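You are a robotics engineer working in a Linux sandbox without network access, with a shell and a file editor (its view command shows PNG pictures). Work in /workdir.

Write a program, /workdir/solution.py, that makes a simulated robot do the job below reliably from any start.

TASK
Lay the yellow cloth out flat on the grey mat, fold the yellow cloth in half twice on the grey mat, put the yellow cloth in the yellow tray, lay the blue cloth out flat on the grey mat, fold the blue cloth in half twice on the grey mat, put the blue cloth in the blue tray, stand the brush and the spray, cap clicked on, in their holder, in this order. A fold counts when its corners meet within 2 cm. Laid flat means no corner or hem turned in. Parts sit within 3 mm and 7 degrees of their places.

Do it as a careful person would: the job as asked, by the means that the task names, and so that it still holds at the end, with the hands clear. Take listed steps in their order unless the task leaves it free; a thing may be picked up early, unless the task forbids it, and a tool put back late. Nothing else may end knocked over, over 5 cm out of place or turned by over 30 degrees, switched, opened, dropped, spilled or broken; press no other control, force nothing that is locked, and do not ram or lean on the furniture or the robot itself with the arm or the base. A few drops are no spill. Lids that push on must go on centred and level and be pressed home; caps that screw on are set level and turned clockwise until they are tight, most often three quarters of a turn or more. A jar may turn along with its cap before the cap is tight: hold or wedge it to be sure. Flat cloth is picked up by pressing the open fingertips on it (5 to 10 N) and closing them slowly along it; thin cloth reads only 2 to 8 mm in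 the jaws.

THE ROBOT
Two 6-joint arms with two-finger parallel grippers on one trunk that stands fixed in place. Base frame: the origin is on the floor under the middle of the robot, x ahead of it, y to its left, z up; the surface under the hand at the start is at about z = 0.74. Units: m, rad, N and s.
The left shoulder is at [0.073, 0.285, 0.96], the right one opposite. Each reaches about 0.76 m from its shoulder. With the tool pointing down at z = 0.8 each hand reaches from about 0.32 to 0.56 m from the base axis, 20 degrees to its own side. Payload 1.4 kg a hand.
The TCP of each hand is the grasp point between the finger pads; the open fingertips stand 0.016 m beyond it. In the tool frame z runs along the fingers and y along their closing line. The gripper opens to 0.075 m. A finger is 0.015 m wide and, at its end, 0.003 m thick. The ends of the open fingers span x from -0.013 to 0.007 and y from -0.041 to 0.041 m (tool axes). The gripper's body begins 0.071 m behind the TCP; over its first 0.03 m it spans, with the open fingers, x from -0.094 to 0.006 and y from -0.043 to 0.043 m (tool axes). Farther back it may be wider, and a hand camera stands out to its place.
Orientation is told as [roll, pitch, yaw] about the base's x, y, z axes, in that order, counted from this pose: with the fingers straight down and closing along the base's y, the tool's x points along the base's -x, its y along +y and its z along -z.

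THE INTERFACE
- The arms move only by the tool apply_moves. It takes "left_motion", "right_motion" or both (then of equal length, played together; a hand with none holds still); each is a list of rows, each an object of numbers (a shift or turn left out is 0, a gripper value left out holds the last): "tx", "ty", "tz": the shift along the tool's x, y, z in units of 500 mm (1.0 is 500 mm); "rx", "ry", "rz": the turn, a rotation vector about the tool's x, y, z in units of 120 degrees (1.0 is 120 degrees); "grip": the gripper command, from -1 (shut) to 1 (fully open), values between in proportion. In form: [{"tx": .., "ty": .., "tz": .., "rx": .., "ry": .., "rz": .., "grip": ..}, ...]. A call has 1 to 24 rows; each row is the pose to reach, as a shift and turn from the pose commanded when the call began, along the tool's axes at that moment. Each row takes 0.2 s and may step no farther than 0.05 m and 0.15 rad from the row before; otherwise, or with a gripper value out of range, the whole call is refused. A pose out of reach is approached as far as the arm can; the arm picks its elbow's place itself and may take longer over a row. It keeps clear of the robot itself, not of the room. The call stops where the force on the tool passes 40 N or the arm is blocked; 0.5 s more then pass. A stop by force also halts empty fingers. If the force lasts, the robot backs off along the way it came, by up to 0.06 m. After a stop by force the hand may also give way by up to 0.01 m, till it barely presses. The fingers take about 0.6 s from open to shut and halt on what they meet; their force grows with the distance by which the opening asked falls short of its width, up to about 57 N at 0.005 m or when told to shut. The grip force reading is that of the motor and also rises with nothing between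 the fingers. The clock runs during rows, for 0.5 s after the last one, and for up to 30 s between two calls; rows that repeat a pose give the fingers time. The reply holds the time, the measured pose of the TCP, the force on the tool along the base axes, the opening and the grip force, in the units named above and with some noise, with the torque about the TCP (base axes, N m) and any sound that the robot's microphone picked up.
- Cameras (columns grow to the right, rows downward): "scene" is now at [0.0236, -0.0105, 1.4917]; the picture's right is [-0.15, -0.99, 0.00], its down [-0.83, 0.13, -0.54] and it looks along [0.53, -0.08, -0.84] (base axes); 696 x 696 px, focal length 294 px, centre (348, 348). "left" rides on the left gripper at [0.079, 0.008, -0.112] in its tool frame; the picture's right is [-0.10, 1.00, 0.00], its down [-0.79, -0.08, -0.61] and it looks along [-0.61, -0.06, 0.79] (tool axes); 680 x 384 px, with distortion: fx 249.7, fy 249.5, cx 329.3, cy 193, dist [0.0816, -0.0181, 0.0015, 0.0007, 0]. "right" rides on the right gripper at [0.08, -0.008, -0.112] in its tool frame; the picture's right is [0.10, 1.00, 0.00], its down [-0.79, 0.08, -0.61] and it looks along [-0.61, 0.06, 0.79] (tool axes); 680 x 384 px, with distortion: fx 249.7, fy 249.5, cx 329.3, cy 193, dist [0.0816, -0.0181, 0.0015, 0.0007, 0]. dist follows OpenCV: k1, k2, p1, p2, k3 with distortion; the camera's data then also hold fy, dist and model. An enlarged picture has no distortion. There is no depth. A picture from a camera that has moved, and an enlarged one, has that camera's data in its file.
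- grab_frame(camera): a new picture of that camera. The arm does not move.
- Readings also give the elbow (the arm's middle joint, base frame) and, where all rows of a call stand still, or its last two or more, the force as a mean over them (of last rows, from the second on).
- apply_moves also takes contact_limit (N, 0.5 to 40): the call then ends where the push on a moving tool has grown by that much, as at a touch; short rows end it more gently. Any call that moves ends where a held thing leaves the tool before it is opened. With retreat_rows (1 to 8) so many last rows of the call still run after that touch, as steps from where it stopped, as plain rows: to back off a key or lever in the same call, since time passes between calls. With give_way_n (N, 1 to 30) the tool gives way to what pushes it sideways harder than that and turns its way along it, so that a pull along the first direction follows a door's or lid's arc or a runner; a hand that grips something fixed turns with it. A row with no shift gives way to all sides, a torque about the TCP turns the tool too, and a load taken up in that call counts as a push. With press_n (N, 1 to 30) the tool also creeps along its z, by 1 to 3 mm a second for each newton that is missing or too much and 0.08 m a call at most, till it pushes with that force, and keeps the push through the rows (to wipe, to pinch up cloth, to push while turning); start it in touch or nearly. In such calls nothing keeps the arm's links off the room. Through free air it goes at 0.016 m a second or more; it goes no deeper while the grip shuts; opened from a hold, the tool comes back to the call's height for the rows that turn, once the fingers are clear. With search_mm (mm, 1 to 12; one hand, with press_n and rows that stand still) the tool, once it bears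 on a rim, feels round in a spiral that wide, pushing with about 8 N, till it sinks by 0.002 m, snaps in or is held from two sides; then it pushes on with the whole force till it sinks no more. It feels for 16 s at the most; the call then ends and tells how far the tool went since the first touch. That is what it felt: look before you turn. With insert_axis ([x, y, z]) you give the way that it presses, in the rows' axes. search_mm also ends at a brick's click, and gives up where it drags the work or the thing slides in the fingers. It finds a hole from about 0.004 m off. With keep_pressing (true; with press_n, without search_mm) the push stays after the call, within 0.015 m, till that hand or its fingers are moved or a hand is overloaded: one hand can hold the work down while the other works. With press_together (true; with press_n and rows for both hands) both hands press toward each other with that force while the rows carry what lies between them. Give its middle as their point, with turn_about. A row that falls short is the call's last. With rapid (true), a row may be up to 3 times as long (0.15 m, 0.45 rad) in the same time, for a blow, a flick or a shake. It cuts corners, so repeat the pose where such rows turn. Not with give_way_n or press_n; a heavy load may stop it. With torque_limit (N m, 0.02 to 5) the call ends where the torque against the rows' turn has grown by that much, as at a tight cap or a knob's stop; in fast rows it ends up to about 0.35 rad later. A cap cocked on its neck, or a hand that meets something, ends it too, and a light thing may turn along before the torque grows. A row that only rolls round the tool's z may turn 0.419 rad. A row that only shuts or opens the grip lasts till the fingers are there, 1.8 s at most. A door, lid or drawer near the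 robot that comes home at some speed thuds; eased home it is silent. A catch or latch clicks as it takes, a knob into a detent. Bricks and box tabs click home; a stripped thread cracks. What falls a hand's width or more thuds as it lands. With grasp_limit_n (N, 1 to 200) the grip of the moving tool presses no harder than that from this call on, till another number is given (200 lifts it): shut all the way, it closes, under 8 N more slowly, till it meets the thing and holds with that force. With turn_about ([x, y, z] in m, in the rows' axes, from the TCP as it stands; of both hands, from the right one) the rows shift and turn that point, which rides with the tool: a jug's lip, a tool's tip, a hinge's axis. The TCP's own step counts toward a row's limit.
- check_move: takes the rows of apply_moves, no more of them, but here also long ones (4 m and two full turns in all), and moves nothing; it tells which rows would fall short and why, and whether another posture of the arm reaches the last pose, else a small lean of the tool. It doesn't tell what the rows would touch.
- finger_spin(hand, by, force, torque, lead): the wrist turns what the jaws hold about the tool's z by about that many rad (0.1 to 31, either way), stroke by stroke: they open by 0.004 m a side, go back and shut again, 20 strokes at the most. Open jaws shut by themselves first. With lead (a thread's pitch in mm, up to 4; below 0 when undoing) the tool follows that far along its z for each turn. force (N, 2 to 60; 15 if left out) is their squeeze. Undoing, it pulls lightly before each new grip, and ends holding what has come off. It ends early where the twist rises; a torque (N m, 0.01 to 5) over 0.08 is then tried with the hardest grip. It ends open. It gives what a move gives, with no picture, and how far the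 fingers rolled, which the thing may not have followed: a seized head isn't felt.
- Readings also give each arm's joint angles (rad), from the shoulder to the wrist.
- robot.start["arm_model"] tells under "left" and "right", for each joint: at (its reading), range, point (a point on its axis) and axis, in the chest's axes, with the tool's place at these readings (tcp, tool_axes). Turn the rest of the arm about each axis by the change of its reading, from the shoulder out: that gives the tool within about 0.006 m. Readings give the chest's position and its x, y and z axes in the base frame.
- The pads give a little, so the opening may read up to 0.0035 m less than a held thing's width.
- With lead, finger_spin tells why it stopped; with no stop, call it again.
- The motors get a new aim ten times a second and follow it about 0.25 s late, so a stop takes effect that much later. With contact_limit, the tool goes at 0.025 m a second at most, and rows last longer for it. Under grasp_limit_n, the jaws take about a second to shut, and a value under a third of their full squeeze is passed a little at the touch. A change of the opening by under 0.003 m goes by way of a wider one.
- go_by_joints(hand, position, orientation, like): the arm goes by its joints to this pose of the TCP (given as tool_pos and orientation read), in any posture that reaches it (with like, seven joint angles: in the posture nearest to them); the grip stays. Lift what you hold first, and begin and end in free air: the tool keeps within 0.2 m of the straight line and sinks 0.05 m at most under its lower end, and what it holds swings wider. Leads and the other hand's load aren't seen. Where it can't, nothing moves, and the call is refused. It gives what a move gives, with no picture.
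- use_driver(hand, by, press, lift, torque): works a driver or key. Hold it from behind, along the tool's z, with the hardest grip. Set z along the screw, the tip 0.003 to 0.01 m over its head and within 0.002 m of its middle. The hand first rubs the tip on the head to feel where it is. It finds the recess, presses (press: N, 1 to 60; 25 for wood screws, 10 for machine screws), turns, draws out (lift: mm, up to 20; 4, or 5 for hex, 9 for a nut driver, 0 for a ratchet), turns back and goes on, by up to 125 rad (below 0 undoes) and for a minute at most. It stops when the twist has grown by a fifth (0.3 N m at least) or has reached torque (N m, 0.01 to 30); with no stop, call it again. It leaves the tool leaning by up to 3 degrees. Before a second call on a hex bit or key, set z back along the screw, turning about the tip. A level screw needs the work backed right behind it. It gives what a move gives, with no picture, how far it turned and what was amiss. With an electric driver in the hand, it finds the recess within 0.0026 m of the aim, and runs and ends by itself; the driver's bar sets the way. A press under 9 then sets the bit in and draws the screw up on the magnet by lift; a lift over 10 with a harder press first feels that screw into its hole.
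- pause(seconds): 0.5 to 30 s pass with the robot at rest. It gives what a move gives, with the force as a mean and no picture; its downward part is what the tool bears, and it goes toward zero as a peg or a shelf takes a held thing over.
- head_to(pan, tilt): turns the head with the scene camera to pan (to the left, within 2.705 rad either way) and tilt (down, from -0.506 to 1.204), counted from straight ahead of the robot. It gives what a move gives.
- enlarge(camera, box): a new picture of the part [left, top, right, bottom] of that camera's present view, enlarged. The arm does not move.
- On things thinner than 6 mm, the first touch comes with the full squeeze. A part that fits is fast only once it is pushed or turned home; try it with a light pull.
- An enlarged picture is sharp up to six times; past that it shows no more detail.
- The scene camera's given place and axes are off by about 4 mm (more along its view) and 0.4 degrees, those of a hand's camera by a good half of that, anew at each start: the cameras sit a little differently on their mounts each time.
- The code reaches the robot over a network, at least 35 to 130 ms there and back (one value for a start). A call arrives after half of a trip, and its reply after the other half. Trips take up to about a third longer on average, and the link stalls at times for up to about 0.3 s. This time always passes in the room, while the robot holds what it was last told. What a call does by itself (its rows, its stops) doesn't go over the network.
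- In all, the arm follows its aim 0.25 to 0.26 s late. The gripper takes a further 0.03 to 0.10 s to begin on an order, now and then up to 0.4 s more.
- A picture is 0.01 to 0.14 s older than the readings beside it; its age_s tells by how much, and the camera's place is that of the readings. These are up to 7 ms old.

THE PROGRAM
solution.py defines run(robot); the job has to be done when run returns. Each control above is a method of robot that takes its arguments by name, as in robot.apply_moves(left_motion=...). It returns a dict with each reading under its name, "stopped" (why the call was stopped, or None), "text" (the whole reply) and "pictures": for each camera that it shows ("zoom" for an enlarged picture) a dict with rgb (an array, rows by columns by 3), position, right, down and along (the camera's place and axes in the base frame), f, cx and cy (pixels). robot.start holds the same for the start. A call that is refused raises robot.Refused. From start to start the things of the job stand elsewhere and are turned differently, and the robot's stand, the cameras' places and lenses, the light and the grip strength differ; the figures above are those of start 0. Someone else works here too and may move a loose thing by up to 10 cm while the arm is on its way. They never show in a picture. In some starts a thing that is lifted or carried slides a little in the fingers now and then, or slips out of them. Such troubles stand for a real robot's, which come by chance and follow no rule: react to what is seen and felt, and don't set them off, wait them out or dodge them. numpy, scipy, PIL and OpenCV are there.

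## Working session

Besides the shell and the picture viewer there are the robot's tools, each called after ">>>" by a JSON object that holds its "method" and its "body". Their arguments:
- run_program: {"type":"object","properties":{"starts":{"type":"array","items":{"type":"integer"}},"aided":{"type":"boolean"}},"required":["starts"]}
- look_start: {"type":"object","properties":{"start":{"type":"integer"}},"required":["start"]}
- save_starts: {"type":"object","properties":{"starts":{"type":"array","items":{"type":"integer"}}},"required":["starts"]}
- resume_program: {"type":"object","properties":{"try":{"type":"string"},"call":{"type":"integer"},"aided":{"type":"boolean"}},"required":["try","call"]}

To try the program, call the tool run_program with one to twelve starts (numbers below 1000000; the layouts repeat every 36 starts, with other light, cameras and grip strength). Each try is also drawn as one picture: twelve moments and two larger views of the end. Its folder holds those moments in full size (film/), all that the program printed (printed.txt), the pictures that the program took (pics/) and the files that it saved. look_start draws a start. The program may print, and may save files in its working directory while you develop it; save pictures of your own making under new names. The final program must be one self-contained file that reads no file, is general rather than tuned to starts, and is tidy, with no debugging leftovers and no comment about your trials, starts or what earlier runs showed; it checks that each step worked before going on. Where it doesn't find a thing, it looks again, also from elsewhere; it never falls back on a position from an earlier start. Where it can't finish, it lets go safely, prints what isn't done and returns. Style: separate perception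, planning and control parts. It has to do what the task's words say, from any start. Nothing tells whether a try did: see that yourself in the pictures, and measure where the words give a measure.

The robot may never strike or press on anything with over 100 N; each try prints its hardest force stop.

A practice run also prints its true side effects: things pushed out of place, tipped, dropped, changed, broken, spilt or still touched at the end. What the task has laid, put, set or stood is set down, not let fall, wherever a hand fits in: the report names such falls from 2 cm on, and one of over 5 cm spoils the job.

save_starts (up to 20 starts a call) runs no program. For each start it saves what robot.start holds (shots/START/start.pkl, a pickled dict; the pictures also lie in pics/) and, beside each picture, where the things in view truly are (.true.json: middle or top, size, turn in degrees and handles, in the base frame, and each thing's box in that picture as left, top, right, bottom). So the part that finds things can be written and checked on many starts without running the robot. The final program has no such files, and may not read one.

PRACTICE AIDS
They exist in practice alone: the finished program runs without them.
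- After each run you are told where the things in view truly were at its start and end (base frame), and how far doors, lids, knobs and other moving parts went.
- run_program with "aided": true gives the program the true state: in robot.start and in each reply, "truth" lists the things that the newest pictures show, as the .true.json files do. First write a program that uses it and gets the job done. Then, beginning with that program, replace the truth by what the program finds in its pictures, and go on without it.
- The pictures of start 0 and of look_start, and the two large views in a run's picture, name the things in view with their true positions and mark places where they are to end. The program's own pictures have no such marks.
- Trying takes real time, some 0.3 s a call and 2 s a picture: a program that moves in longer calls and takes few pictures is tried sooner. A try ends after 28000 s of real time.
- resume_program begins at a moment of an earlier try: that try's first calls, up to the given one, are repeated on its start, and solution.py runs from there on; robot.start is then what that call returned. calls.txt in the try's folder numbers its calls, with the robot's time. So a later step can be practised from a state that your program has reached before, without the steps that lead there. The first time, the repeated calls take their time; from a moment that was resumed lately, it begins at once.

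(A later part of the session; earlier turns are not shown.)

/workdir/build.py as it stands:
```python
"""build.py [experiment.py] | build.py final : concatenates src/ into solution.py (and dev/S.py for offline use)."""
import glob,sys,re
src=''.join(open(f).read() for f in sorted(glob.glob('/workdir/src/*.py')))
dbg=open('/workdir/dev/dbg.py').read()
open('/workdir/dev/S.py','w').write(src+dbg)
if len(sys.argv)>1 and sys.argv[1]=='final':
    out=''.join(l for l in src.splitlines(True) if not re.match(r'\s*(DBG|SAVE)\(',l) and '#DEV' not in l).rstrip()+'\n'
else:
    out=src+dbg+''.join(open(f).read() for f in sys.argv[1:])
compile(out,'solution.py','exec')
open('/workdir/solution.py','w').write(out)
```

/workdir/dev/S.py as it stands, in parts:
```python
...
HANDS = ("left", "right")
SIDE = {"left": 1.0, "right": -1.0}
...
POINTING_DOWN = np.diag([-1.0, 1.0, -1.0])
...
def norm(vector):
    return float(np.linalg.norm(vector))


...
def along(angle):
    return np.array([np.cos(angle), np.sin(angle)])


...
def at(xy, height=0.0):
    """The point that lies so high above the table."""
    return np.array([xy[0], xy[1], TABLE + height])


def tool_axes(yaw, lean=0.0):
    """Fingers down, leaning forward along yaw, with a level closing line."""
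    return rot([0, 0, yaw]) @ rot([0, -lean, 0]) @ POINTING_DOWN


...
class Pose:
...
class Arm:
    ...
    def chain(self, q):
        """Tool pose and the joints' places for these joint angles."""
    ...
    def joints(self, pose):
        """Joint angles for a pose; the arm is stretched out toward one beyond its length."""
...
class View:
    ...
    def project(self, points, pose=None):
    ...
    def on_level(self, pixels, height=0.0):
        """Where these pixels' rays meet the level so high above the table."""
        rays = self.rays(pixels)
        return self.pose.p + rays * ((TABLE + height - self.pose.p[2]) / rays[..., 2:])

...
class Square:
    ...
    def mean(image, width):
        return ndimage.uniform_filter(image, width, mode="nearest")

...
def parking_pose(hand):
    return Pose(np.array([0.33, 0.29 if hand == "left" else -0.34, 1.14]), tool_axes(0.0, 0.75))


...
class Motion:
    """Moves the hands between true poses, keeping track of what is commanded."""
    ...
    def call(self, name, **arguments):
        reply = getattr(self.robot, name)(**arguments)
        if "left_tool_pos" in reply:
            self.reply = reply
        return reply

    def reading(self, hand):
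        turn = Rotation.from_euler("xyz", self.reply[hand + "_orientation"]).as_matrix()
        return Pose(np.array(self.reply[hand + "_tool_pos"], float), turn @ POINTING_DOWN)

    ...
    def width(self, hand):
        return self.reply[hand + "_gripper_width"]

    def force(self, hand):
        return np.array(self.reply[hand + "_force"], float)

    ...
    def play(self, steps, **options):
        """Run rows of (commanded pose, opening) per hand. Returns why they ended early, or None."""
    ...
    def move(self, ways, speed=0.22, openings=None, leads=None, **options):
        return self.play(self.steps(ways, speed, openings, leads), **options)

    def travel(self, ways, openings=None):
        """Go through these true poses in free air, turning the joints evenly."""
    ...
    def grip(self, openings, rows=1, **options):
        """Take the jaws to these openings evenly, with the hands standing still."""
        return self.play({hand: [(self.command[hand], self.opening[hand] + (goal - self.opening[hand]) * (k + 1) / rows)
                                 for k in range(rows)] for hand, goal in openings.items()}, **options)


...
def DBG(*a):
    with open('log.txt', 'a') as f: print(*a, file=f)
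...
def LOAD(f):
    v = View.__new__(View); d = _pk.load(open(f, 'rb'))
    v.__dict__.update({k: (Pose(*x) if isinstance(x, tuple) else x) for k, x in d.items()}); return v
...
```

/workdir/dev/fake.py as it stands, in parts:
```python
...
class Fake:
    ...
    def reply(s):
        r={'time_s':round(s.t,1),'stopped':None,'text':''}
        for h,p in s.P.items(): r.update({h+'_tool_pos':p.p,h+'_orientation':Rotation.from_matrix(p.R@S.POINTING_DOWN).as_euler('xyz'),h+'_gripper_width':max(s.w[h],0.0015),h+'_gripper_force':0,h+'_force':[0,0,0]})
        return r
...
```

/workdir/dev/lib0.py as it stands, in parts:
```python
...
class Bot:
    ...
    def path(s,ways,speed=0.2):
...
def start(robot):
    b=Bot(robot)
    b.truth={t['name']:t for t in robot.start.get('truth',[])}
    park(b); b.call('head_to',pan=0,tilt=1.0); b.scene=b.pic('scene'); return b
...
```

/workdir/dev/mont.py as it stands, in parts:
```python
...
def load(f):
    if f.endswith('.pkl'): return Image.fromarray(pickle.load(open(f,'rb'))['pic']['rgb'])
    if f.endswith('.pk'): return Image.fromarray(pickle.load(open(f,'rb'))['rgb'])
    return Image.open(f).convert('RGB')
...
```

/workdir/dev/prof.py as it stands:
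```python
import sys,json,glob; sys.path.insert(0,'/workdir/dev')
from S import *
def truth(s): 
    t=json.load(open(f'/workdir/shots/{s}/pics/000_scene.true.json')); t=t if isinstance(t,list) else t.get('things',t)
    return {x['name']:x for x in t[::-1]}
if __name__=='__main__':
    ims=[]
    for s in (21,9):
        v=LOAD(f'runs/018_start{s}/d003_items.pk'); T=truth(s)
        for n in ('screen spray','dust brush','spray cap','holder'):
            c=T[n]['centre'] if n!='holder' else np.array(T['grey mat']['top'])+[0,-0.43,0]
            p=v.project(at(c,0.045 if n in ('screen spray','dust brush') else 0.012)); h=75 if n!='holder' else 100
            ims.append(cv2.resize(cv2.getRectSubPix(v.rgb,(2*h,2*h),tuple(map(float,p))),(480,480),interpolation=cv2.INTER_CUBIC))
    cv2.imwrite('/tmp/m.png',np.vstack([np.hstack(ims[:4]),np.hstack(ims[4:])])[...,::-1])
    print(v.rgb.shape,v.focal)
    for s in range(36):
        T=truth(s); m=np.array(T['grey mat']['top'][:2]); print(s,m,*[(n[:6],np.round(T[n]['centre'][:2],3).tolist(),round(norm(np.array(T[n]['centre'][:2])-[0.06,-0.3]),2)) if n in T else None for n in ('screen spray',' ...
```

View /tmp/m.png

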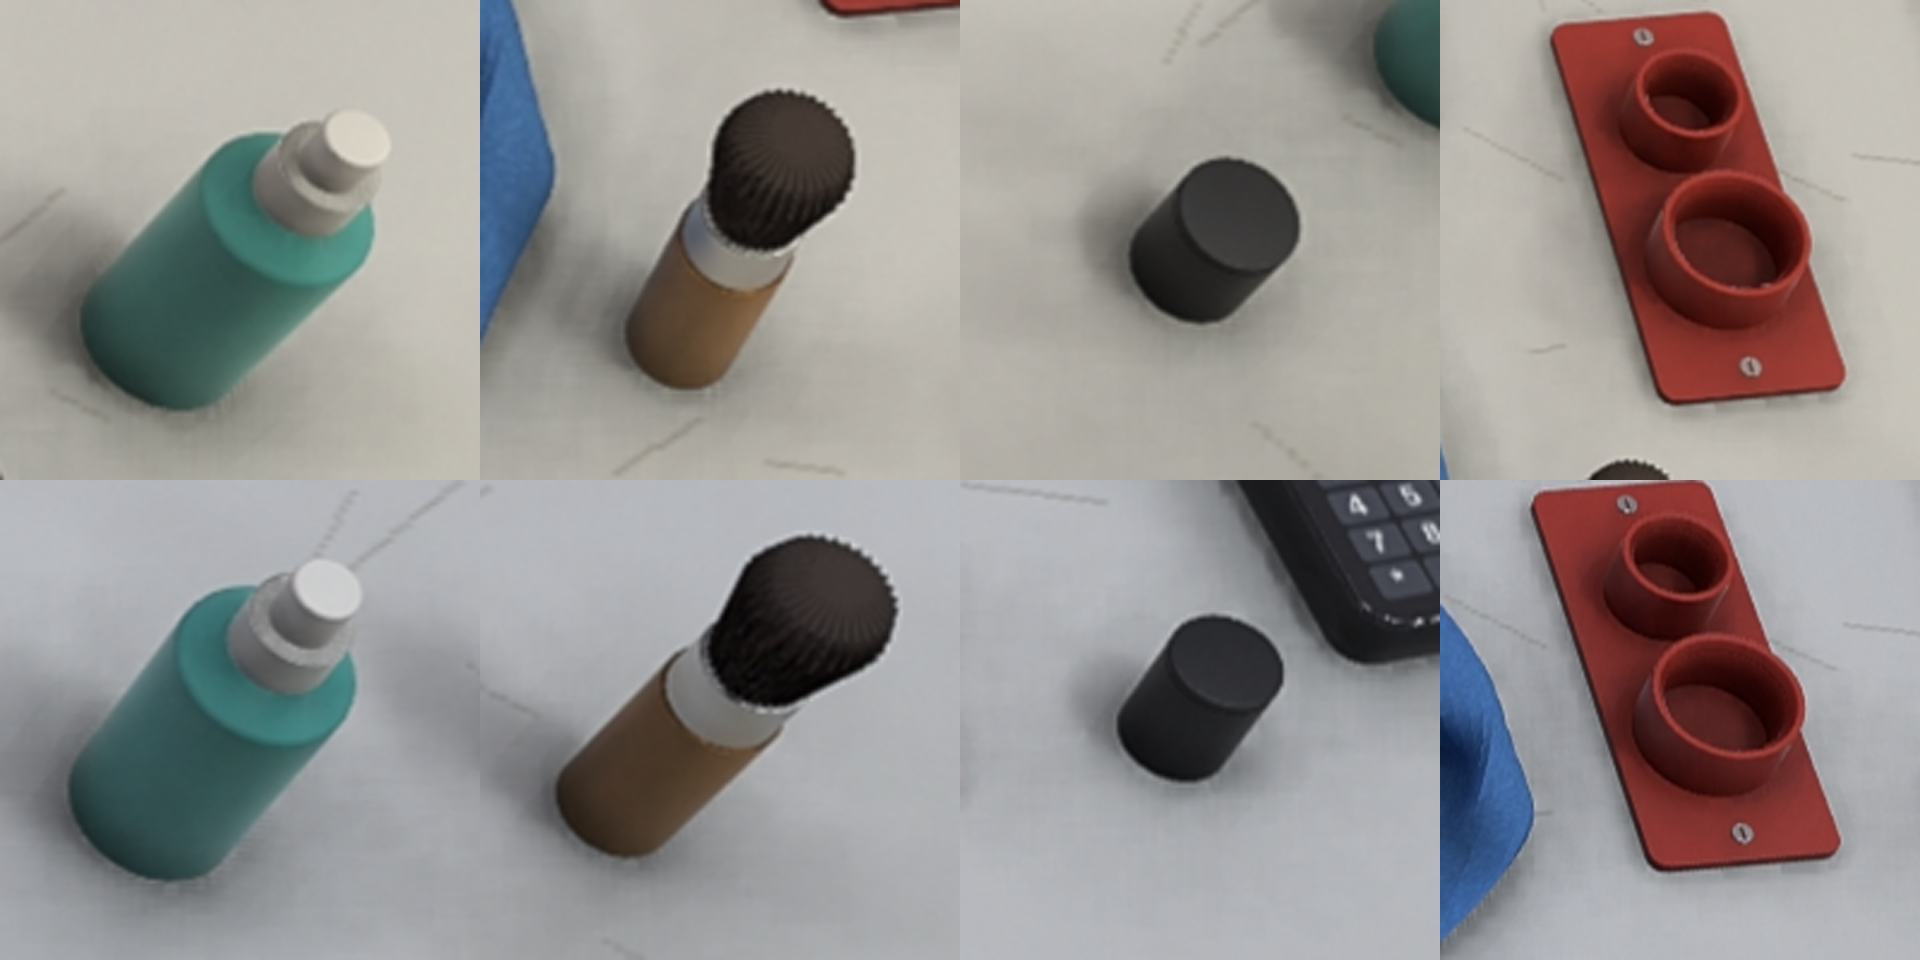

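```bash
cd /workdir && cat > /tmp/f.py <<'E'
import sys; sys.path.insert(0,'/workdir/dev')
from prof import *
v=LOAD('runs/018_start21/d003_items.pk'); T=truth(21)
def px(n,tile,pts):
    c=T[n]['centre'] if n!='holder' else np.array(T['grey mat']['top'])+[0,-0.43,0]
    p=v.project(at(c,0.045 if n in ('screen spray','dust brush') else 0.012)); h=75 if n!='holder' else 100
    return p+(np.array(pts,float)-[480*tile,0]-239.5)*2*h/480
def fit(n,tile,circles,z0):
    P=[px(n,tile,c) for c in circles]
    def res(x):
        z=np.r_[0,x[2:]]; out=[]
        for p,zz in zip(P,z):
            d=np.linalg.norm(v.on_level(p,zz)[:,:2]-x[:2],axis=1); out+=list(d-d.mean())
        return np.array(out)*1e3
    x=least_squares(res,[*T[n]['centre'][:2],*z0],x_scale=0.01).x
    print(n,x[:2]-T[n]['centre'][:2],[(round(z*1e3,1),round(np.linalg.norm(v.on_level(p,z)[:,:2]-x[:2],axis=1).mean()*1e3,1)) for p,z in zip(P,np.r_[0,x[2:]])],abs(res(x)).max())
fit('screen spray',0,[[(82,320),(100,365),(140,398),(180,408),(215,392)],[(203,185),(215,232),(260,272),(310,283),(355,262),(374,225),(230,147),(270,133)],[(254,185),(270,218),(310,234),(345,222)],[(280,160),(295,192),(335,207),(370,197),(380,175),(295,128)],[(323,142),(335,168),(360,178),(383,165),(390,142),(375,117),(350,110),(330,122)]],[0.06,0.067,0.08,0.092])
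fit('dust brush',1,[[(626,335),(640,368),(685,389),(722,377)],[(682,232),(698,270),(745,291),(785,276)],[(703,205),(718,238),(760,252),(790,240)],[(714,150),(735,105),(785,90),(835,112),(855,160)]],[0.045,0.058,0.087])
fit('spray cap',2,[[(1130,258),(1148,300),(1200,322),(1242,305)],[(1180,205),(1200,253),(1250,270),(1290,252),(1300,222),(1275,172),(1228,158),(1192,173)]],[0.029])
H=lambda pts,z: v.on_level(px('holder',3,pts),z)[:,:2]-T['grey mat']['top'][:2]
print('screws',H([(1644,37),(1751,367)],0.004)); print('plate',H([(1549,28),(1722,10),(1847,385),(1662,402)],0.003))
def circ(p):
    A=np.c_[2*p,np.ones(len(p))]; s=np.linalg.lstsq(A,(p**2).sum(1),rcond=None)[0]; return s[:2].round(4),round(np.sqrt(s[2]+s[:2]@s[:2]),4)
for z in (0.018,0.02,0.022,0.024):
    print(z,'small in',circ(H([(1643,92),(1660,122),(1697,129),(1727,117),(1736,95),(1720,65),(1683,55),(1652,68)],z)),'out',circ(H([(1635,92),(1655,128),(1697,136),(1733,123),(1743,96),(1724,59),(1683,48),(1646,63)],z)),
     'big in',circ(H([(1671,232),(1695,277),(1745,289),(1788,272),(1802,240),(1780,195),(1730,179),(1686,196)],z)),'out',circ(H([(1662,232),(1690,284),(1745,297),(1795,278),(1811,241),(1786,189),(1730,171),(1680,190)],z)))
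print('feet',circ(H([(1621,118),(1635,153),(1678,171),(1718,158)],0.003)),circ(H([(1648,262),(1675,310),(1730,327),(1780,305)],0.003)))
E
python3 /tmp/f.py; cat start0/pics/000_scene.json | head -50 | tr -d '\n ' | cut -c1-600; echo; grep -il holder -r shots/0 runs/019_start0/printed.txt start0 2>/dev/null
```

```text
screen spray [-0.0016 -0.0016] [(np.float64(0.0), np.float64(14.4)), (np.float64(61.7), np.float64(15.3)), (np.float64(68.1), np.float64(8.6)), (np.float64(80.0), np.float64(8.8)), (np.float64(90.3), np.float64(6.5))] 1.372622691018642
dust brush [-0.0011 -0.0025] [(np.float64(0.0), np.float64(11.0)), (np.float64(47.9), np.float64(10.9)), (np.float64(59.1), np.float64(8.7)), (np.float64(84.6), np.float64(12.9))] 0.5017791346852447
spray cap [-0.0012 -0.0018] [(np.float64(0.0), np.float64(11.5)), (np.float64(28.1), np.float64(11.3))] 0.7568591226390312
screws [[ 0.0755 -0.4422]
 [-0.0386 -0.4421]]
plate [[ 0.0824 -0.4148]
 [ 0.0836 -0.469 ]
 [-0.0465 -0.4678]
 [-0.0464 -0.4145]]
0.018 small in (array([ 0.0456, -0.444 ]), np.float64(0.0135)) out (array([ 0.0456, -0.4439]), np.float64(0.016)) big in (array([-0.0032, -0.444 ]), np.float64(0.0186)) out (array([-0.0032, -0.444 ]), np.float64(0.0213))
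0.02 small in (array([ 0.0444, -0.4431]), np.float64(0.0135)) out (array([ 0.0444, -0.443 ]), np.float64(0.0159)) big in (array([-0.0043, -0.4431]), np.float64(0.0186)) out (array([-0.0043, -0.4431]), np.float64(0.0212))
0.022 small in (array([ 0.0431, -0.4422]), np.float64(0.0135)) out (array([ 0.0431, -0.4421]), np.float64(0.0159)) big in (array([-0.0054, -0.4422]), np.float64(0.0185)) out (array([-0.0054, -0.4422]), np.float64(0.0212))
0.024 small in (array([ 0.0419, -0.4412]), np.float64(0.0134)) out (array([ 0.0419, -0.4412]), np.float64(0.0158)) big in (array([-0.0065, -0.4413]), np.float64(0.0185)) out (array([-0.0065, -0.4413]), np.float64(0.0211))
feet (array([ 0.0432, -0.4426]), np.float64(0.0155)) (array([-0.0054, -0.4421]), np.float64(0.0199))
{"position":[0.0236,-0.0105,1.4917],"right":[-0.1493,-0.9888,0.0],"down":[-0.8318,0.1256,-0.5407],"along":[0.5346,-0.0807,-0.8412],"f":294.0,"cx":348.0,"cy":348.0,"age_s":0.027}
```

View /workdir/start0/pics/000_scene.png

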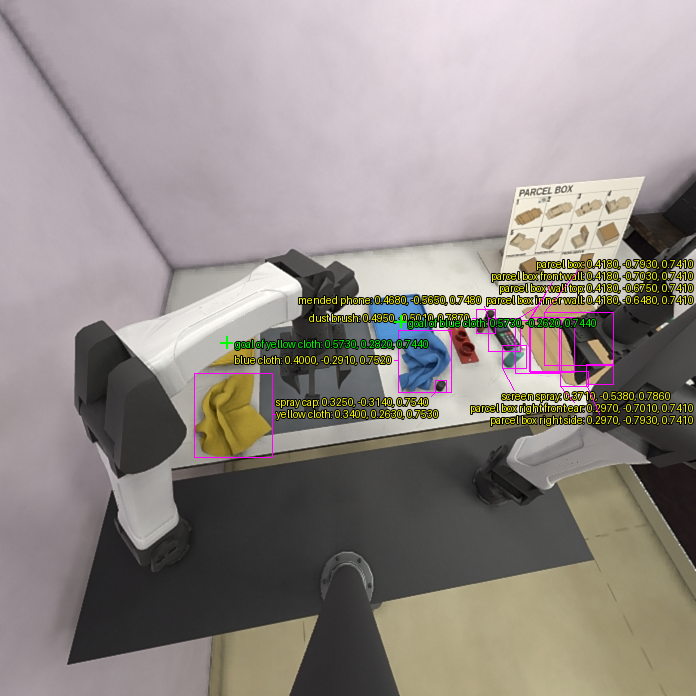

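```bash
cd /workdir && cat > dev/p1.py <<'E'
def run(robot):
    m=Motion(robot); rec=[]; rng=np.random.default_rng(int(robot.start['pictures']['scene']['f']*1e4))
    def log(tag): rec.append((tag,{h:(m.arms[h].joints(m.command[h]),m.arms[h].joints(m.reading(h)),m.force(h)) for h in HANDS}))
    m.move({h:[parking_pose(h)] for h in HANDS}); log('park')
    for r,z,lean in ((0.3,0.9,0.1),(0.5,0.87,0.3)):
        P={h:Pose(np.r_[m.arms[h].base[:2]+r*along(-SIDE[h]*0.25),z],tool_axes(-SIDE[h]*0.3,lean)) for h in HANDS}
        m.travel({h:[p] for h,p in P.items()}); log('arrive'); q={h:m.arms[h].joints(P[h]) for h in HANDS}
        for d in [0.03,0.04,0.033,0.026,0.019,0.012,0.005,-0.005,-0.04,-0.02,-0.01,0.0]:
            m.play({h:[(m.arms[h].chain(qq)[0],0.075) for qq in np.linspace(m.arms[h].joints(m.command[h]),q[h]+d*np.array([1,1,-1,1,1,1]),3)[1:]] for h in HANDS}); log('stair')
        m.call('pause',seconds=1.0); log('pause')
    for k in range(14):
        P={h:Pose(np.r_[m.arms[h].base[:2]+rng.uniform(0.27,0.55)*along(-SIDE[h]*rng.uniform(-0.1,0.35)),rng.uniform(0.86,0.98)],tool_axes(rng.uniform(-0.7,0.7),rng.uniform(0.1,0.5))) for h in HANDS}
        cut=m.travel({h:[p] for h,p in P.items()}) if k%2 else m.move({h:[p] for h,p in P.items()}); log('fast' if k%2 else 'move')
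        if cut: break
    _pk.dump(rec,open('rec.pk','wb'))
    h='right'; m.travel({h:[parking_pose(h)]}); p=Pose(np.array([0.36,-0.34,1.05]),tool_axes(0,0.5))
    r=m.call('go_by_joints',hand=h,position=p.p.tolist(),orientation=Rotation.from_matrix(p.R@POINTING_DOWN).as_euler('xyz').tolist()); DBG(r['text'])
    for w in (0.006,0.002,0.0): m.grip({h:w}); DBG(w,m.width(h),m.reply[h+'_gripper_force'],m.reply['time_s'])
E
python3 build.py dev/p1.py
```

```text
(no output)
```

>>> {"method": "run_program", "body": {"starts": [0,5,13]}}

```text
start 0: the program ran to its end; ended at 54 s after 42 calls; force stops 0; side effects: none; picture: runs/020_start0/film.png
truly, at the start (base frame, m): yellow cloth middle [0.34, 0.263, 0.753]; grey mat top [0.433, 0.01, 0.74], turned -90.0 degrees; yellow tray top [0.573, 0.282, 0.744], turned -90.0 degrees; blue cloth middle [0.4, -0.291, 0.752]; blue tray top [0.573, -0.262, 0.744], turned -90.0 degrees; screen spray middle [0.371, -0.538, 0.786], turned -27.0 degrees; dust brush middle [0.495, -0.501, 0.787], turned 123.0 degrees; spray cap middle [0.325, -0.314, 0.754], turned 64.0 degrees; parcel box right front ear middle [0.297, -0.701, 0.741], turned to -0.0 degrees (shut 90.0, open 0.0); parcel box inner wall middle [0.418, -0.648, 0.741], turned to -0.0 degrees (shut 90.0, open 0.0); mended phone middle [0.468, -0.565, 0.748], turned -174.0 degrees; parcel box wall top middle [0.418, -0.675, 0.741], turned to -0.0 degrees (shut 90.0, open 0.0); parcel box front wall middle [0.418, -0.703, 0.741], turned to -0.0 degrees (shut 90.0, open 0.0); parcel box right side middle [0.297, -0.793, 0.741], turned to 0.0 degrees (shut 90.0, open 0.0); parcel box middle [0.418, -0.793, 0.741], turned -180.0 degrees
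truly, at the end (base frame, m): yellow cloth middle [0.34, 0.263, 0.753]; grey mat top [0.433, 0.01, 0.74], turned -90.0 degrees; yellow tray top [0.573, 0.282, 0.744], turned -90.0 degrees; blue cloth middle [0.4, -0.291, 0.752]; blue tray top [0.573, -0.262, 0.744], turned -90.0 degrees; screen spray middle [0.371, -0.538, 0.786], turned -27.0 degrees; dust brush middle [0.495, -0.501, 0.787], turned 123.0 degrees; spray cap middle [0.325, -0.314, 0.754], turned 64.0 degrees; yellow tray middle [0.573, 0.282, 0.75], turned -90.0 degrees; blue tray middle [0.573, -0.262, 0.75], turned -90.0 degrees; mended phone middle [0.468, -0.565, 0.748], turned -174.0 degrees; parcel box inner wall middle [0.418, -0.648, 0.741], turned to -0.0 degrees (shut 90.0, open 0.0)
truly, parts that move: parcel box right front ear turns from 90 (shut) to 0 (open) degrees: -0 at the start, -0 to -0 on the way, -0 at the end; parcel box inner wall turns from 90 (shut) to 0 (open) degrees: -0 at the start, -0 to -0 on the way, -0 at the end; parcel box wall top turns from 90 (shut) to 0 (open) degrees: -0 at the start, -0 to -0 on the way, -0 at the end; parcel box front wall turns from 90 (shut) to 0 (open) degrees: -0 at the start, -0 to -0 on the way, -0 at the end; parcel box right side turns from 90 (shut) to 0 (open) degrees: 0 at the start, 0 to 0 on the way, 0 at the end; parcel box left front ear turns from 90 (shut) to 0 (open) degrees: -0 at the start, -0 to -0 on the way, -0 at the end

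start 5: the program ran to its end; ended at 57 s after 45 calls; force stops 0; side effects: none; picture: runs/020_start5/film.png
truly, at the start (base frame, m): yellow cloth middle [0.307, 0.305, 0.754]; grey mat top [0.383, 0.01, 0.74], turned -90.0 degrees; yellow tray top [0.523, 0.282, 0.744], turned -90.0 degrees; blue cloth middle [0.35, -0.291, 0.752]; blue tray top [0.523, -0.262, 0.744], turned -90.0 degrees; screen spray middle [0.231, -0.522, 0.786], turned 78.0 degrees; dust brush middle [0.297, -0.468, 0.787], turned 169.0 degrees; spray cap middle [0.254, -0.343, 0.754], turned -115.0 degrees; parcel box right front ear middle [0.247, -0.701, 0.741], turned to -0.0 degrees (shut 90.0, open 0.0); parcel box inner wall middle [0.368, -0.648, 0.741], turned to -0.0 degrees (shut 90.0, open 0.0); mended phone middle [0.418, -0.565, 0.748], turned -174.0 degrees; parcel box wall top middle [0.368, -0.675, 0.741], turned to -0.0 degrees (shut 90.0, open 0.0); parcel box front wall middle [0.368, -0.703, 0.741], turned to -0.0 degrees (shut 90.0, open 0.0); parcel box right side middle [0.247, -0.793, 0.741], turned to 0.0 degrees (shut 90.0, open 0.0); yellow tray middle [0.523, 0.282, 0.75], turned -90.0 degrees; parcel box middle [0.368, -0.793, 0.741], turned -180.0 degrees
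truly, at the end (base frame, m): yellow cloth middle [0.307, 0.305, 0.754]; grey mat top [0.383, 0.01, 0.74], turned -90.0 degrees; yellow tray top [0.523, 0.282, 0.744], turned -90.0 degrees; blue cloth middle [0.35, -0.291, 0.752]; blue tray top [0.523, -0.262, 0.744], turned -90.0 degrees; screen spray middle [0.231, -0.522, 0.786], turned 78.0 degrees; dust brush middle [0.297, -0.468, 0.787], turned 169.0 degrees; spray cap middle [0.254, -0.343, 0.754], turned -115.0 degrees; yellow tray middle [0.523, 0.282, 0.75], turned -90.0 degrees; blue tray middle [0.523, -0.262, 0.75], turned -90.0 degrees; mended phone middle [0.418, -0.565, 0.748], turned -174.0 degrees; parcel box inner wall middle [0.368, -0.648, 0.741], turned to -0.0 degrees (shut 90.0, open 0.0)
truly, parts that move: parcel box right front ear turns from 90 (shut) to 0 (open) degrees: -0 at the start, -0 to -0 on the way, -0 at the end; parcel box inner wall turns from 90 (shut) to 0 (open) degrees: -0 at the start, -0 to -0 on the way, -0 at the end; parcel box wall top turns from 90 (shut) to 0 (open) degrees: -0 at the start, -0 to -0 on the way, -0 at the end; parcel box front wall turns from 90 (shut) to 0 (open) degrees: -0 at the start, -0 to -0 on the way, -0 at the end; parcel box right side turns from 90 (shut) to 0 (open) degrees: 0 at the start, 0 to 0 on the way, 0 at the end; parcel box left front ear turns from 90 (shut) to 0 (open) degrees: -0 at the start, -0 to -0 on the way, -0 at the end

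start 13: the program ran to its end; ended at 62 s after 47 calls; force stops 1, the hardest at 40 N; side effects: none; picture: runs/020_start13/film.png
truly, at the start (base frame, m): yellow cloth middle [0.448, 0.404, 0.755]; grey mat top [0.533, 0.11, 0.74], turned -90.0 degrees; yellow tray top [0.673, 0.382, 0.744], turned -90.0 degrees; blue cloth middle [0.5, -0.191, 0.752]; blue tray top [0.673, -0.162, 0.744], turned -90.0 degrees; screen spray middle [0.402, -0.389, 0.786], turned 169.0 degrees; dust brush middle [0.43, -0.274, 0.787], turned -73.0 degrees; spray cap middle [0.403, -0.223, 0.754], turned 161.0 degrees; parcel box right front ear middle [0.397, -0.601, 0.741], turned to -0.0 degrees (shut 90.0, open 0.0); parcel box inner wall middle [0.518, -0.548, 0.741], turned to -0.0 degrees (shut 90.0, open 0.0); parcel box right side middle [0.397, -0.693, 0.741], turned to 0.0 degrees (shut 90.0, open 0.0); parcel box wall top middle [0.518, -0.575, 0.741], turned to -0.0 degrees (shut 90.0, open 0.0); parcel box front wall middle [0.518, -0.603, 0.741], turned to -0.0 degrees (shut 90.0, open 0.0); mended phone middle [0.568, -0.465, 0.748], turned -174.0 degrees; parcel box middle [0.518, -0.693, 0.741], turned -180.0 degrees; parcel box right back ear middle [0.398, -0.784, 0.741], turned to 0.0 degrees (shut 90.0, open 0.0)
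truly, at the end (base frame, m): yellow cloth middle [0.448, 0.404, 0.755]; grey mat top [0.533, 0.11, 0.74], turned -90.0 degrees; yellow tray top [0.673, 0.382, 0.744], turned -90.0 degrees; blue cloth middle [0.5, -0.191, 0.752]; blue tray top [0.673, -0.162, 0.744], turned -90.0 degrees; screen spray middle [0.402, -0.389, 0.786], turned 169.0 degrees; dust brush middle [0.43, -0.274, 0.787], turned -73.0 degrees; spray cap middle [0.403, -0.223, 0.754], turned 161.0 degrees; yellow tray middle [0.673, 0.382, 0.75], turned -90.0 degrees; mended phone middle [0.568, -0.465, 0.748], turned -174.0 degrees; parcel box inner wall middle [0.518, -0.548, 0.741], turned to -0.0 degrees (shut 90.0, open 0.0); parcel box right front ear middle [0.397, -0.601, 0.741], turned to -0.0 degrees (shut 90.0, open 0.0); parcel box wall top middle [0.518, -0.575, 0.741], turned to -0.0 degrees (shut 90.0, open 0.0); blue tray middle [0.673, -0.162, 0.75], turned -90.0 degrees; parcel box front wall middle [0.518, -0.603, 0.741], turned to -0.0 degrees (shut 90.0, open 0.0)
truly, parts that move: parcel box right front ear turns from 90 (shut) to 0 (open) degrees: -0 at the start, -0 to -0 on the way, -0 at the end; parcel box inner wall turns from 90 (shut) to 0 (open) degrees: -0 at the start, -0 to -0 on the way, -0 at the end; parcel box right side turns from 90 (shut) to 0 (open) degrees: 0 at the start, 0 to 0 on the way, 0 at the end; parcel box wall top turns from 90 (shut) to 0 (open) degrees: -0 at the start, -0 to -0 on the way, -0 at the end; parcel box front wall turns from 90 (shut) to 0 (open) degrees: -0 at the start, -0 to -0 on the way, -0 at the end; parcel box right back ear turns from 90 (shut) to 0 (open) degrees: 0 at the start, 0 to 0 on the way, 0 at the end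; parcel box left front ear turns from 90 (shut) to 0 (open) degrees: -0 at the start, -0 to -0 on the way, -0 at the end
```

```bash
cd /workdir && cat runs/020_start13/log.txt | cut -c1-250; python3 - <<'E'
import pickle,numpy as np
np.set_printoptions(precision=1,suppress=True,linewidth=220)
for s in (0,5):
    rec=pickle.load(open(f'runs/020_start{s}/rec.pk','rb')); last=None
    for tag,d in rec[:(None if s==0 else 15)]:
        c,r,F=d['right']; cl,rl,_=d['left']
        if last is not None: print(f'{tag:6s}','dq',np.clip((r-last[0])*1e3,-99,99).round().astype(int),'e',(c-r)*1e3,'| L e',(cl-rl)*1e3)
        last=(r,rl)
E
```

```text
   ! 42 apply_moves stopped in row 1 (right hand): the force on the tool passed its limit at 40 N (the readings are from after the stop); the commanded pose is now the measured one []
time_s: 58.2
left_tool_pos: [0.5094, 0.1781, 0.9328]
left_orientation: [-0.01, -0.358, 0.637]
left_force: [0.0, 0.7, -0.2]
left_torque: [-0.01, 0.02, -0.02]
left_gripper_width: 0.0752
left_gripper_force: 0.0
left_joint angles: [0.293, 0.677, 0.0, 1.094, 1.143, 1.85, 0.895]
left_elbow: [0.2365, 0.2494, 1.1671]
right_tool_pos: [0.3581, -0.3407, 1.0533]
right_orientation: [0.002, -0.497, -0.005]
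right_force: [1.9, -1.6, 2.9]
right_torque: [0.02, 0.14, 0.04]
right_gripper_width: 0.0751
right_gripper_force: 0.0
right_joint angles: [-0.157, -0.145, 0.0, 1.698, 1.096, 1.496, -0.134]
right_elbow: [0.0437, -0.2975, 1.2219]
chest position: [0.0001, -0.0002, 0.9599]
chest axes: [[1.0, 0.0, 0.0], [0.0, 1.0, 0.0], [0.0, 0.0, 1.0]]
head pan, tilt: [0.061, 0.878]
stops so far: 1, the hardest at 40 N
0.006 0.0055 0.0 59.4
0.002 0.0014 0.1 61.0
0.0 0.0 41.6 62.3
arrive dq [ 99  99  99 -99  99  99] e [ 4.6  7.8 -2.4  3.4  3.3  8.5] | L e [ 4.2 11.3  3.1 -1.2 -5.3 -7.8]
stair  dq [ 31  27 -18  24  31  28] e [  3.2  11.  -14.1   9.8   2.4  10.4] | L e [  0.7  10.2 -11.3   4.6   3.6   0.9]
stair  dq [13  7 -9 10 11 14] e [  0.1  13.7 -15.1   9.9   1.2   6.3] | L e [  6.7  12.6 -12.4   6.2  13.4   8.9]
stair  dq [-7 -1  0  0 -4 -1] e [-0.4  7.3 -8.4  2.5 -1.7 -0.2] | L e [ 1.8  4.9 -2.4 -3.   6.4  2. ]
stair  dq [-2  0 -1  1 -3  0] e [-5.   0.3 -0.8 -5.  -5.7 -6.8] | L e [-1.5  0.2  2.5 -6.3  1.6 -3.3]
stair  dq [ -6   0   0  -7  -5 -10] e [-5.7 -6.8  6.3 -4.8 -7.8 -3.5] | L e [-1.5 -7.8 10.5 -8.2 -3.  -6.4]
stair  dq [ -9  -5   9  -9 -10  -2] e [-3.3 -8.4  3.8 -2.9 -4.5 -8.2] | L e [ -4.3 -11.1   5.7  -5.1  -6.8 -11.1]
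stair  dq [ -8  -3   3  -4 -10 -13] e [ -2.3 -12.7   7.4  -5.5  -1.3  -2.2] | L e [ -5.9 -13.    8.6  -5.1 -12.9  -8.8]
stair  dq [ -7 -15  14 -11  -4  -2] e [-4.9 -7.3  3.4 -5.  -7.6 -9.8] | L e [ -7.3 -15.8  10.3  -7.3 -10.2  -3.3]
stair  dq [-37 -32  33 -35 -38 -37] e [ -2.9 -10.2   5.4  -4.8  -4.3  -8.3] | L e [ -5.4 -15.2  10.8 -10.7 -10.1 -10.7]
stair  dq [14  1 -1  8 13  9] e [  3.2   8.3 -13.2   7.4   2.9   2.9] | L e [ 6.   4.3 -5.6 -1.1  2.3  0.8]
stair  dq [ 13   9 -15  15   9   7] e [ 0.7  9.  -7.9  2.   4.4  5.5] | L e [ 4.8  5.7 -4.3  0.5  8.2  4.6]
stair  dq [  7  12 -12  10   9  10] e [ 3.9  6.8 -6.1  2.   5.7  5.9] | L e [  2.9  12.5 -13.3   6.5   6.    6.8]
pause  dq [1 0 0 0 0 1] e [ 2.7  6.8 -6.1  2.   5.6  4.6] | L e [  2.6  12.  -12.7   6.4   6.    6.6]
arrive dq [ -1  99 -99  24  -4   5] e [-1.6 10.4 -8.  -4.3 -1.2 -3.4] | L e [-1.2 11.6 -3.6 -0.8 -3.  -1.2]
stair  dq [ 25  30 -34  25  22  22] e [ 3.  10.2 -3.7  1.1  6.5  4.4] | L e [ 2.4 12.9 -3.9 -0.4  5.1  2.8]
stair  dq [11  8 -5  6 12 11] e [ 1.8 12.7 -8.5  5.5  4.3  3.6] | L e [3.2 6.7 1.4 1.4 3.4 0.2]
stair  dq [-4  1 -2 -4 -1 -1] e [-1.3  4.8  0.   2.8 -1.4 -2.6] | L e [ 0.1 -3.1 -0.6  1.3 -1.2 -5. ]
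stair  dq [-5 -1  6 -7 -6 -1] e [-3.2 -0.7  1.4  2.9 -2.  -8.5] | L e [ -3.4 -10.    4.3  -0.7  -3.2  -4.8]
stair  dq [ -7   0   1   0  -8 -10] e [-3.6 -7.7  7.7 -4.4 -1.1 -5.3] | L e [ -4.6 -16.9  11.3  -9.7  -8.7  -6.2]
stair  dq [-7  1  4 -5 -3 -3] e [ -3.7 -15.3  10.5  -6.7  -5.3  -9.5] | L e [ -5.3 -16.4   2.2  -1.  -11.   -4.3]
stair  dq [ -6   1  -1   0  -3 -10] e [ -4.7 -23.1  18.2 -13.6  -9.6  -6.9] | L e [ -3.7 -20.1   6.4  -4.9  -6.9  -7.9]
stair  dq [-11 -16  26 -23 -14 -10] e [ -3.9 -16.6   2.7  -1.   -6.   -6.7] | L e [ -3.5 -20.8  10.4  -6.5  -8.7  -5.3]
stair  dq [-35 -28  20 -20 -34 -35] e [ -4.2 -23.8  18.  -15.7  -6.8  -6.3] | L e [ -2.8 -17.4   7.2  -6.3  -7.3  -3.2]
stair  dq [13 -3  7 -3 10  8] e [ 2.8 -1.2 -8.7  7.4  3.3  5.2] | L e [ 4.2  2.  -3.3 -1.1  1.4  5.6]
stair  dq [  9   1 -12  15   6  11] e [ 3.5  7.3 -7.1  2.8  7.4  4.5] | L e [ 3.6 10.6 -4.4 -1.   4.6  4.6]
stair  dq [ 12   7 -16  13  12  13] e [ 1.8 10.2 -1.4 -0.   5.   1.6] | L e [ 5.4  8.   1.5 -5.1 12.1  8.9]
pause  dq [0 0 0 0 0 0] e [ 1.6 10.1 -1.2 -0.1  4.9  1.4] | L e [ 4.8  7.5  1.5 -4.7 11.9  8.4]
move   dq [-99 -99  99 -99  99  99] e [ -2.8 -10.    8.1  -3.2  -0.9   3.7] | L e [ -5.1 -14.8   4.4  -5.   -0.3   0.8]
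fast   dq [ 99  99 -99  99 -19  99] e [ 2.3  9.3 -3.6  0.7 -3.3 10.1] | L e [ 1.4 -9.1  7.6  0.5  5.6  2.9]
move   dq [-80 -99  99 -95 -34 -63] e [ -4.  -11.2   3.6  -4.   -7.8  -6. ] | L e [ -1.4  15.6 -14.1  10.1  -5.8  -1.6]
fast   dq [-63 -99  63 -99 -21 -99] e [ -4.5 -13.    5.4  -3.9  -6.3 -11.1] | L e [  1.8  44.6 -98.4 143.2  -3.1  -2.4]
move   dq [ 99 -99  99  99  64  99] e [ 3.5 -6.3  4.4  7.2  3.9  5.4] | L e [  5.9 -12.7   4.2  -5.6   9.2   4.8]
fast   dq [-99  99 -99   8 -53 -99] e [ -2.2  15.7 -16.9   1.8  -5.5  -7.5] | L e [-1.6 10.6 -8.1  5.8 -4.2 -6.9]
move   dq [ 13 -99  99 -35  23  99] e [  1.9 -11.8   1.1   1.    6.3   3.3] | L e [  5.1   1.5   7.3 -15.2   7.7   5.3]
fast   dq [ 99  99 -99  99  18  99] e [0. 0. 0. 0. 0. 0.] | L e [0. 0. 0. 0. 0. 0.]
arrive dq [ 99  99  99 -99  99  99] e [-1.7 -3.  10.7  2.   7.3 -1.8] | L e [ 4.3  2.9  0.9  7.3 -3.3 -7.7]
stair  dq [22 25 -9 22 33 18] e [  6.    2.1 -10.    9.5   4.3  10.2] | L e [  7.4   7.8 -12.7   9.5   6.3   9.6]
stair  dq [ 10   5 -11  12  10  16] e [ 6.5  6.7 -8.5  7.2  4.   3.7] | L e [  5.5  10.7 -18.4  14.4   4.6  11.7]
stair  dq [-4  0 -2  2 -2 -2] e [ 3.5  0.   0.7 -1.3 -0.8 -1.3] | L e [ 2.5  4.  -8.5  4.1 -1.6  2.7]
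stair  dq [-4  1 -1  0 -6 -9] e [ 0.6 -8.   9.1 -8.5 -2.2  0.8] | L e [-3.8 -3.5 -0.4  0.3 -3.4 -3.6]
stair  dq [ -5  -2   7 -12  -1  -3] e [ -1.2 -13.    9.4  -3.7  -7.8  -3. ] | L e [-5.7 -8.7  6.  -5.8 -5.3 -8.5]
stair  dq [-6 -7  9 -8 -6 -5] e [ -2.  -12.6   7.7  -2.6  -9.3  -4.8] | L e [-4.1 -5.4  6.4 -6.5 -7.5 -8.9]
stair  dq [-6 -9  8 -6 -7 -2] e [ -3.4 -10.4   7.   -3.1  -8.9 -10.3] | L e [ -4.5 -14.5  15.7 -13.8  -6.8  -7.3]
stair  dq [-10  -9   8  -7  -9 -15] e [ -3.7 -11.8   9.4  -6.4 -10.2  -5.7] | L e [-8.1 -6.2  4.3 -4.  -8.3 -8.1]
stair  dq [-38 -32  34 -34 -37 -37] e [ -0.5 -14.6  10.7  -7.6  -7.9  -3.9] | L e [ -8.5 -11.7  10.2  -6.7  -8.7 -11.9]
stair  dq [12 -1  0  8  9 10] e [ 7.9  6.8 -9.2  4.8  3.4  6.6] | L e [ 2.4  5.2 -5.2  2.7  0.8  2.2]
stair  dq [17  3 -8  7 10 12] e [  1.   13.3 -11.4   8.3   3.7   4.8] | L e [ 4.5  9.7 -7.6  4.   4.9  8.3]
stair  dq [  7  14 -12  13  11   7] e [ 3.7  9.4 -9.6  5.   3.   7.6] | L e [  4.5  11.7 -10.6   6.6   5.8   4.5]
pause  dq [ 0 -2  1 -2  0  0] e [  3.8  11.  -11.    6.8   3.2   7.8] | L e [  4.3  13.6 -12.3   8.4   5.9   4.2]
```

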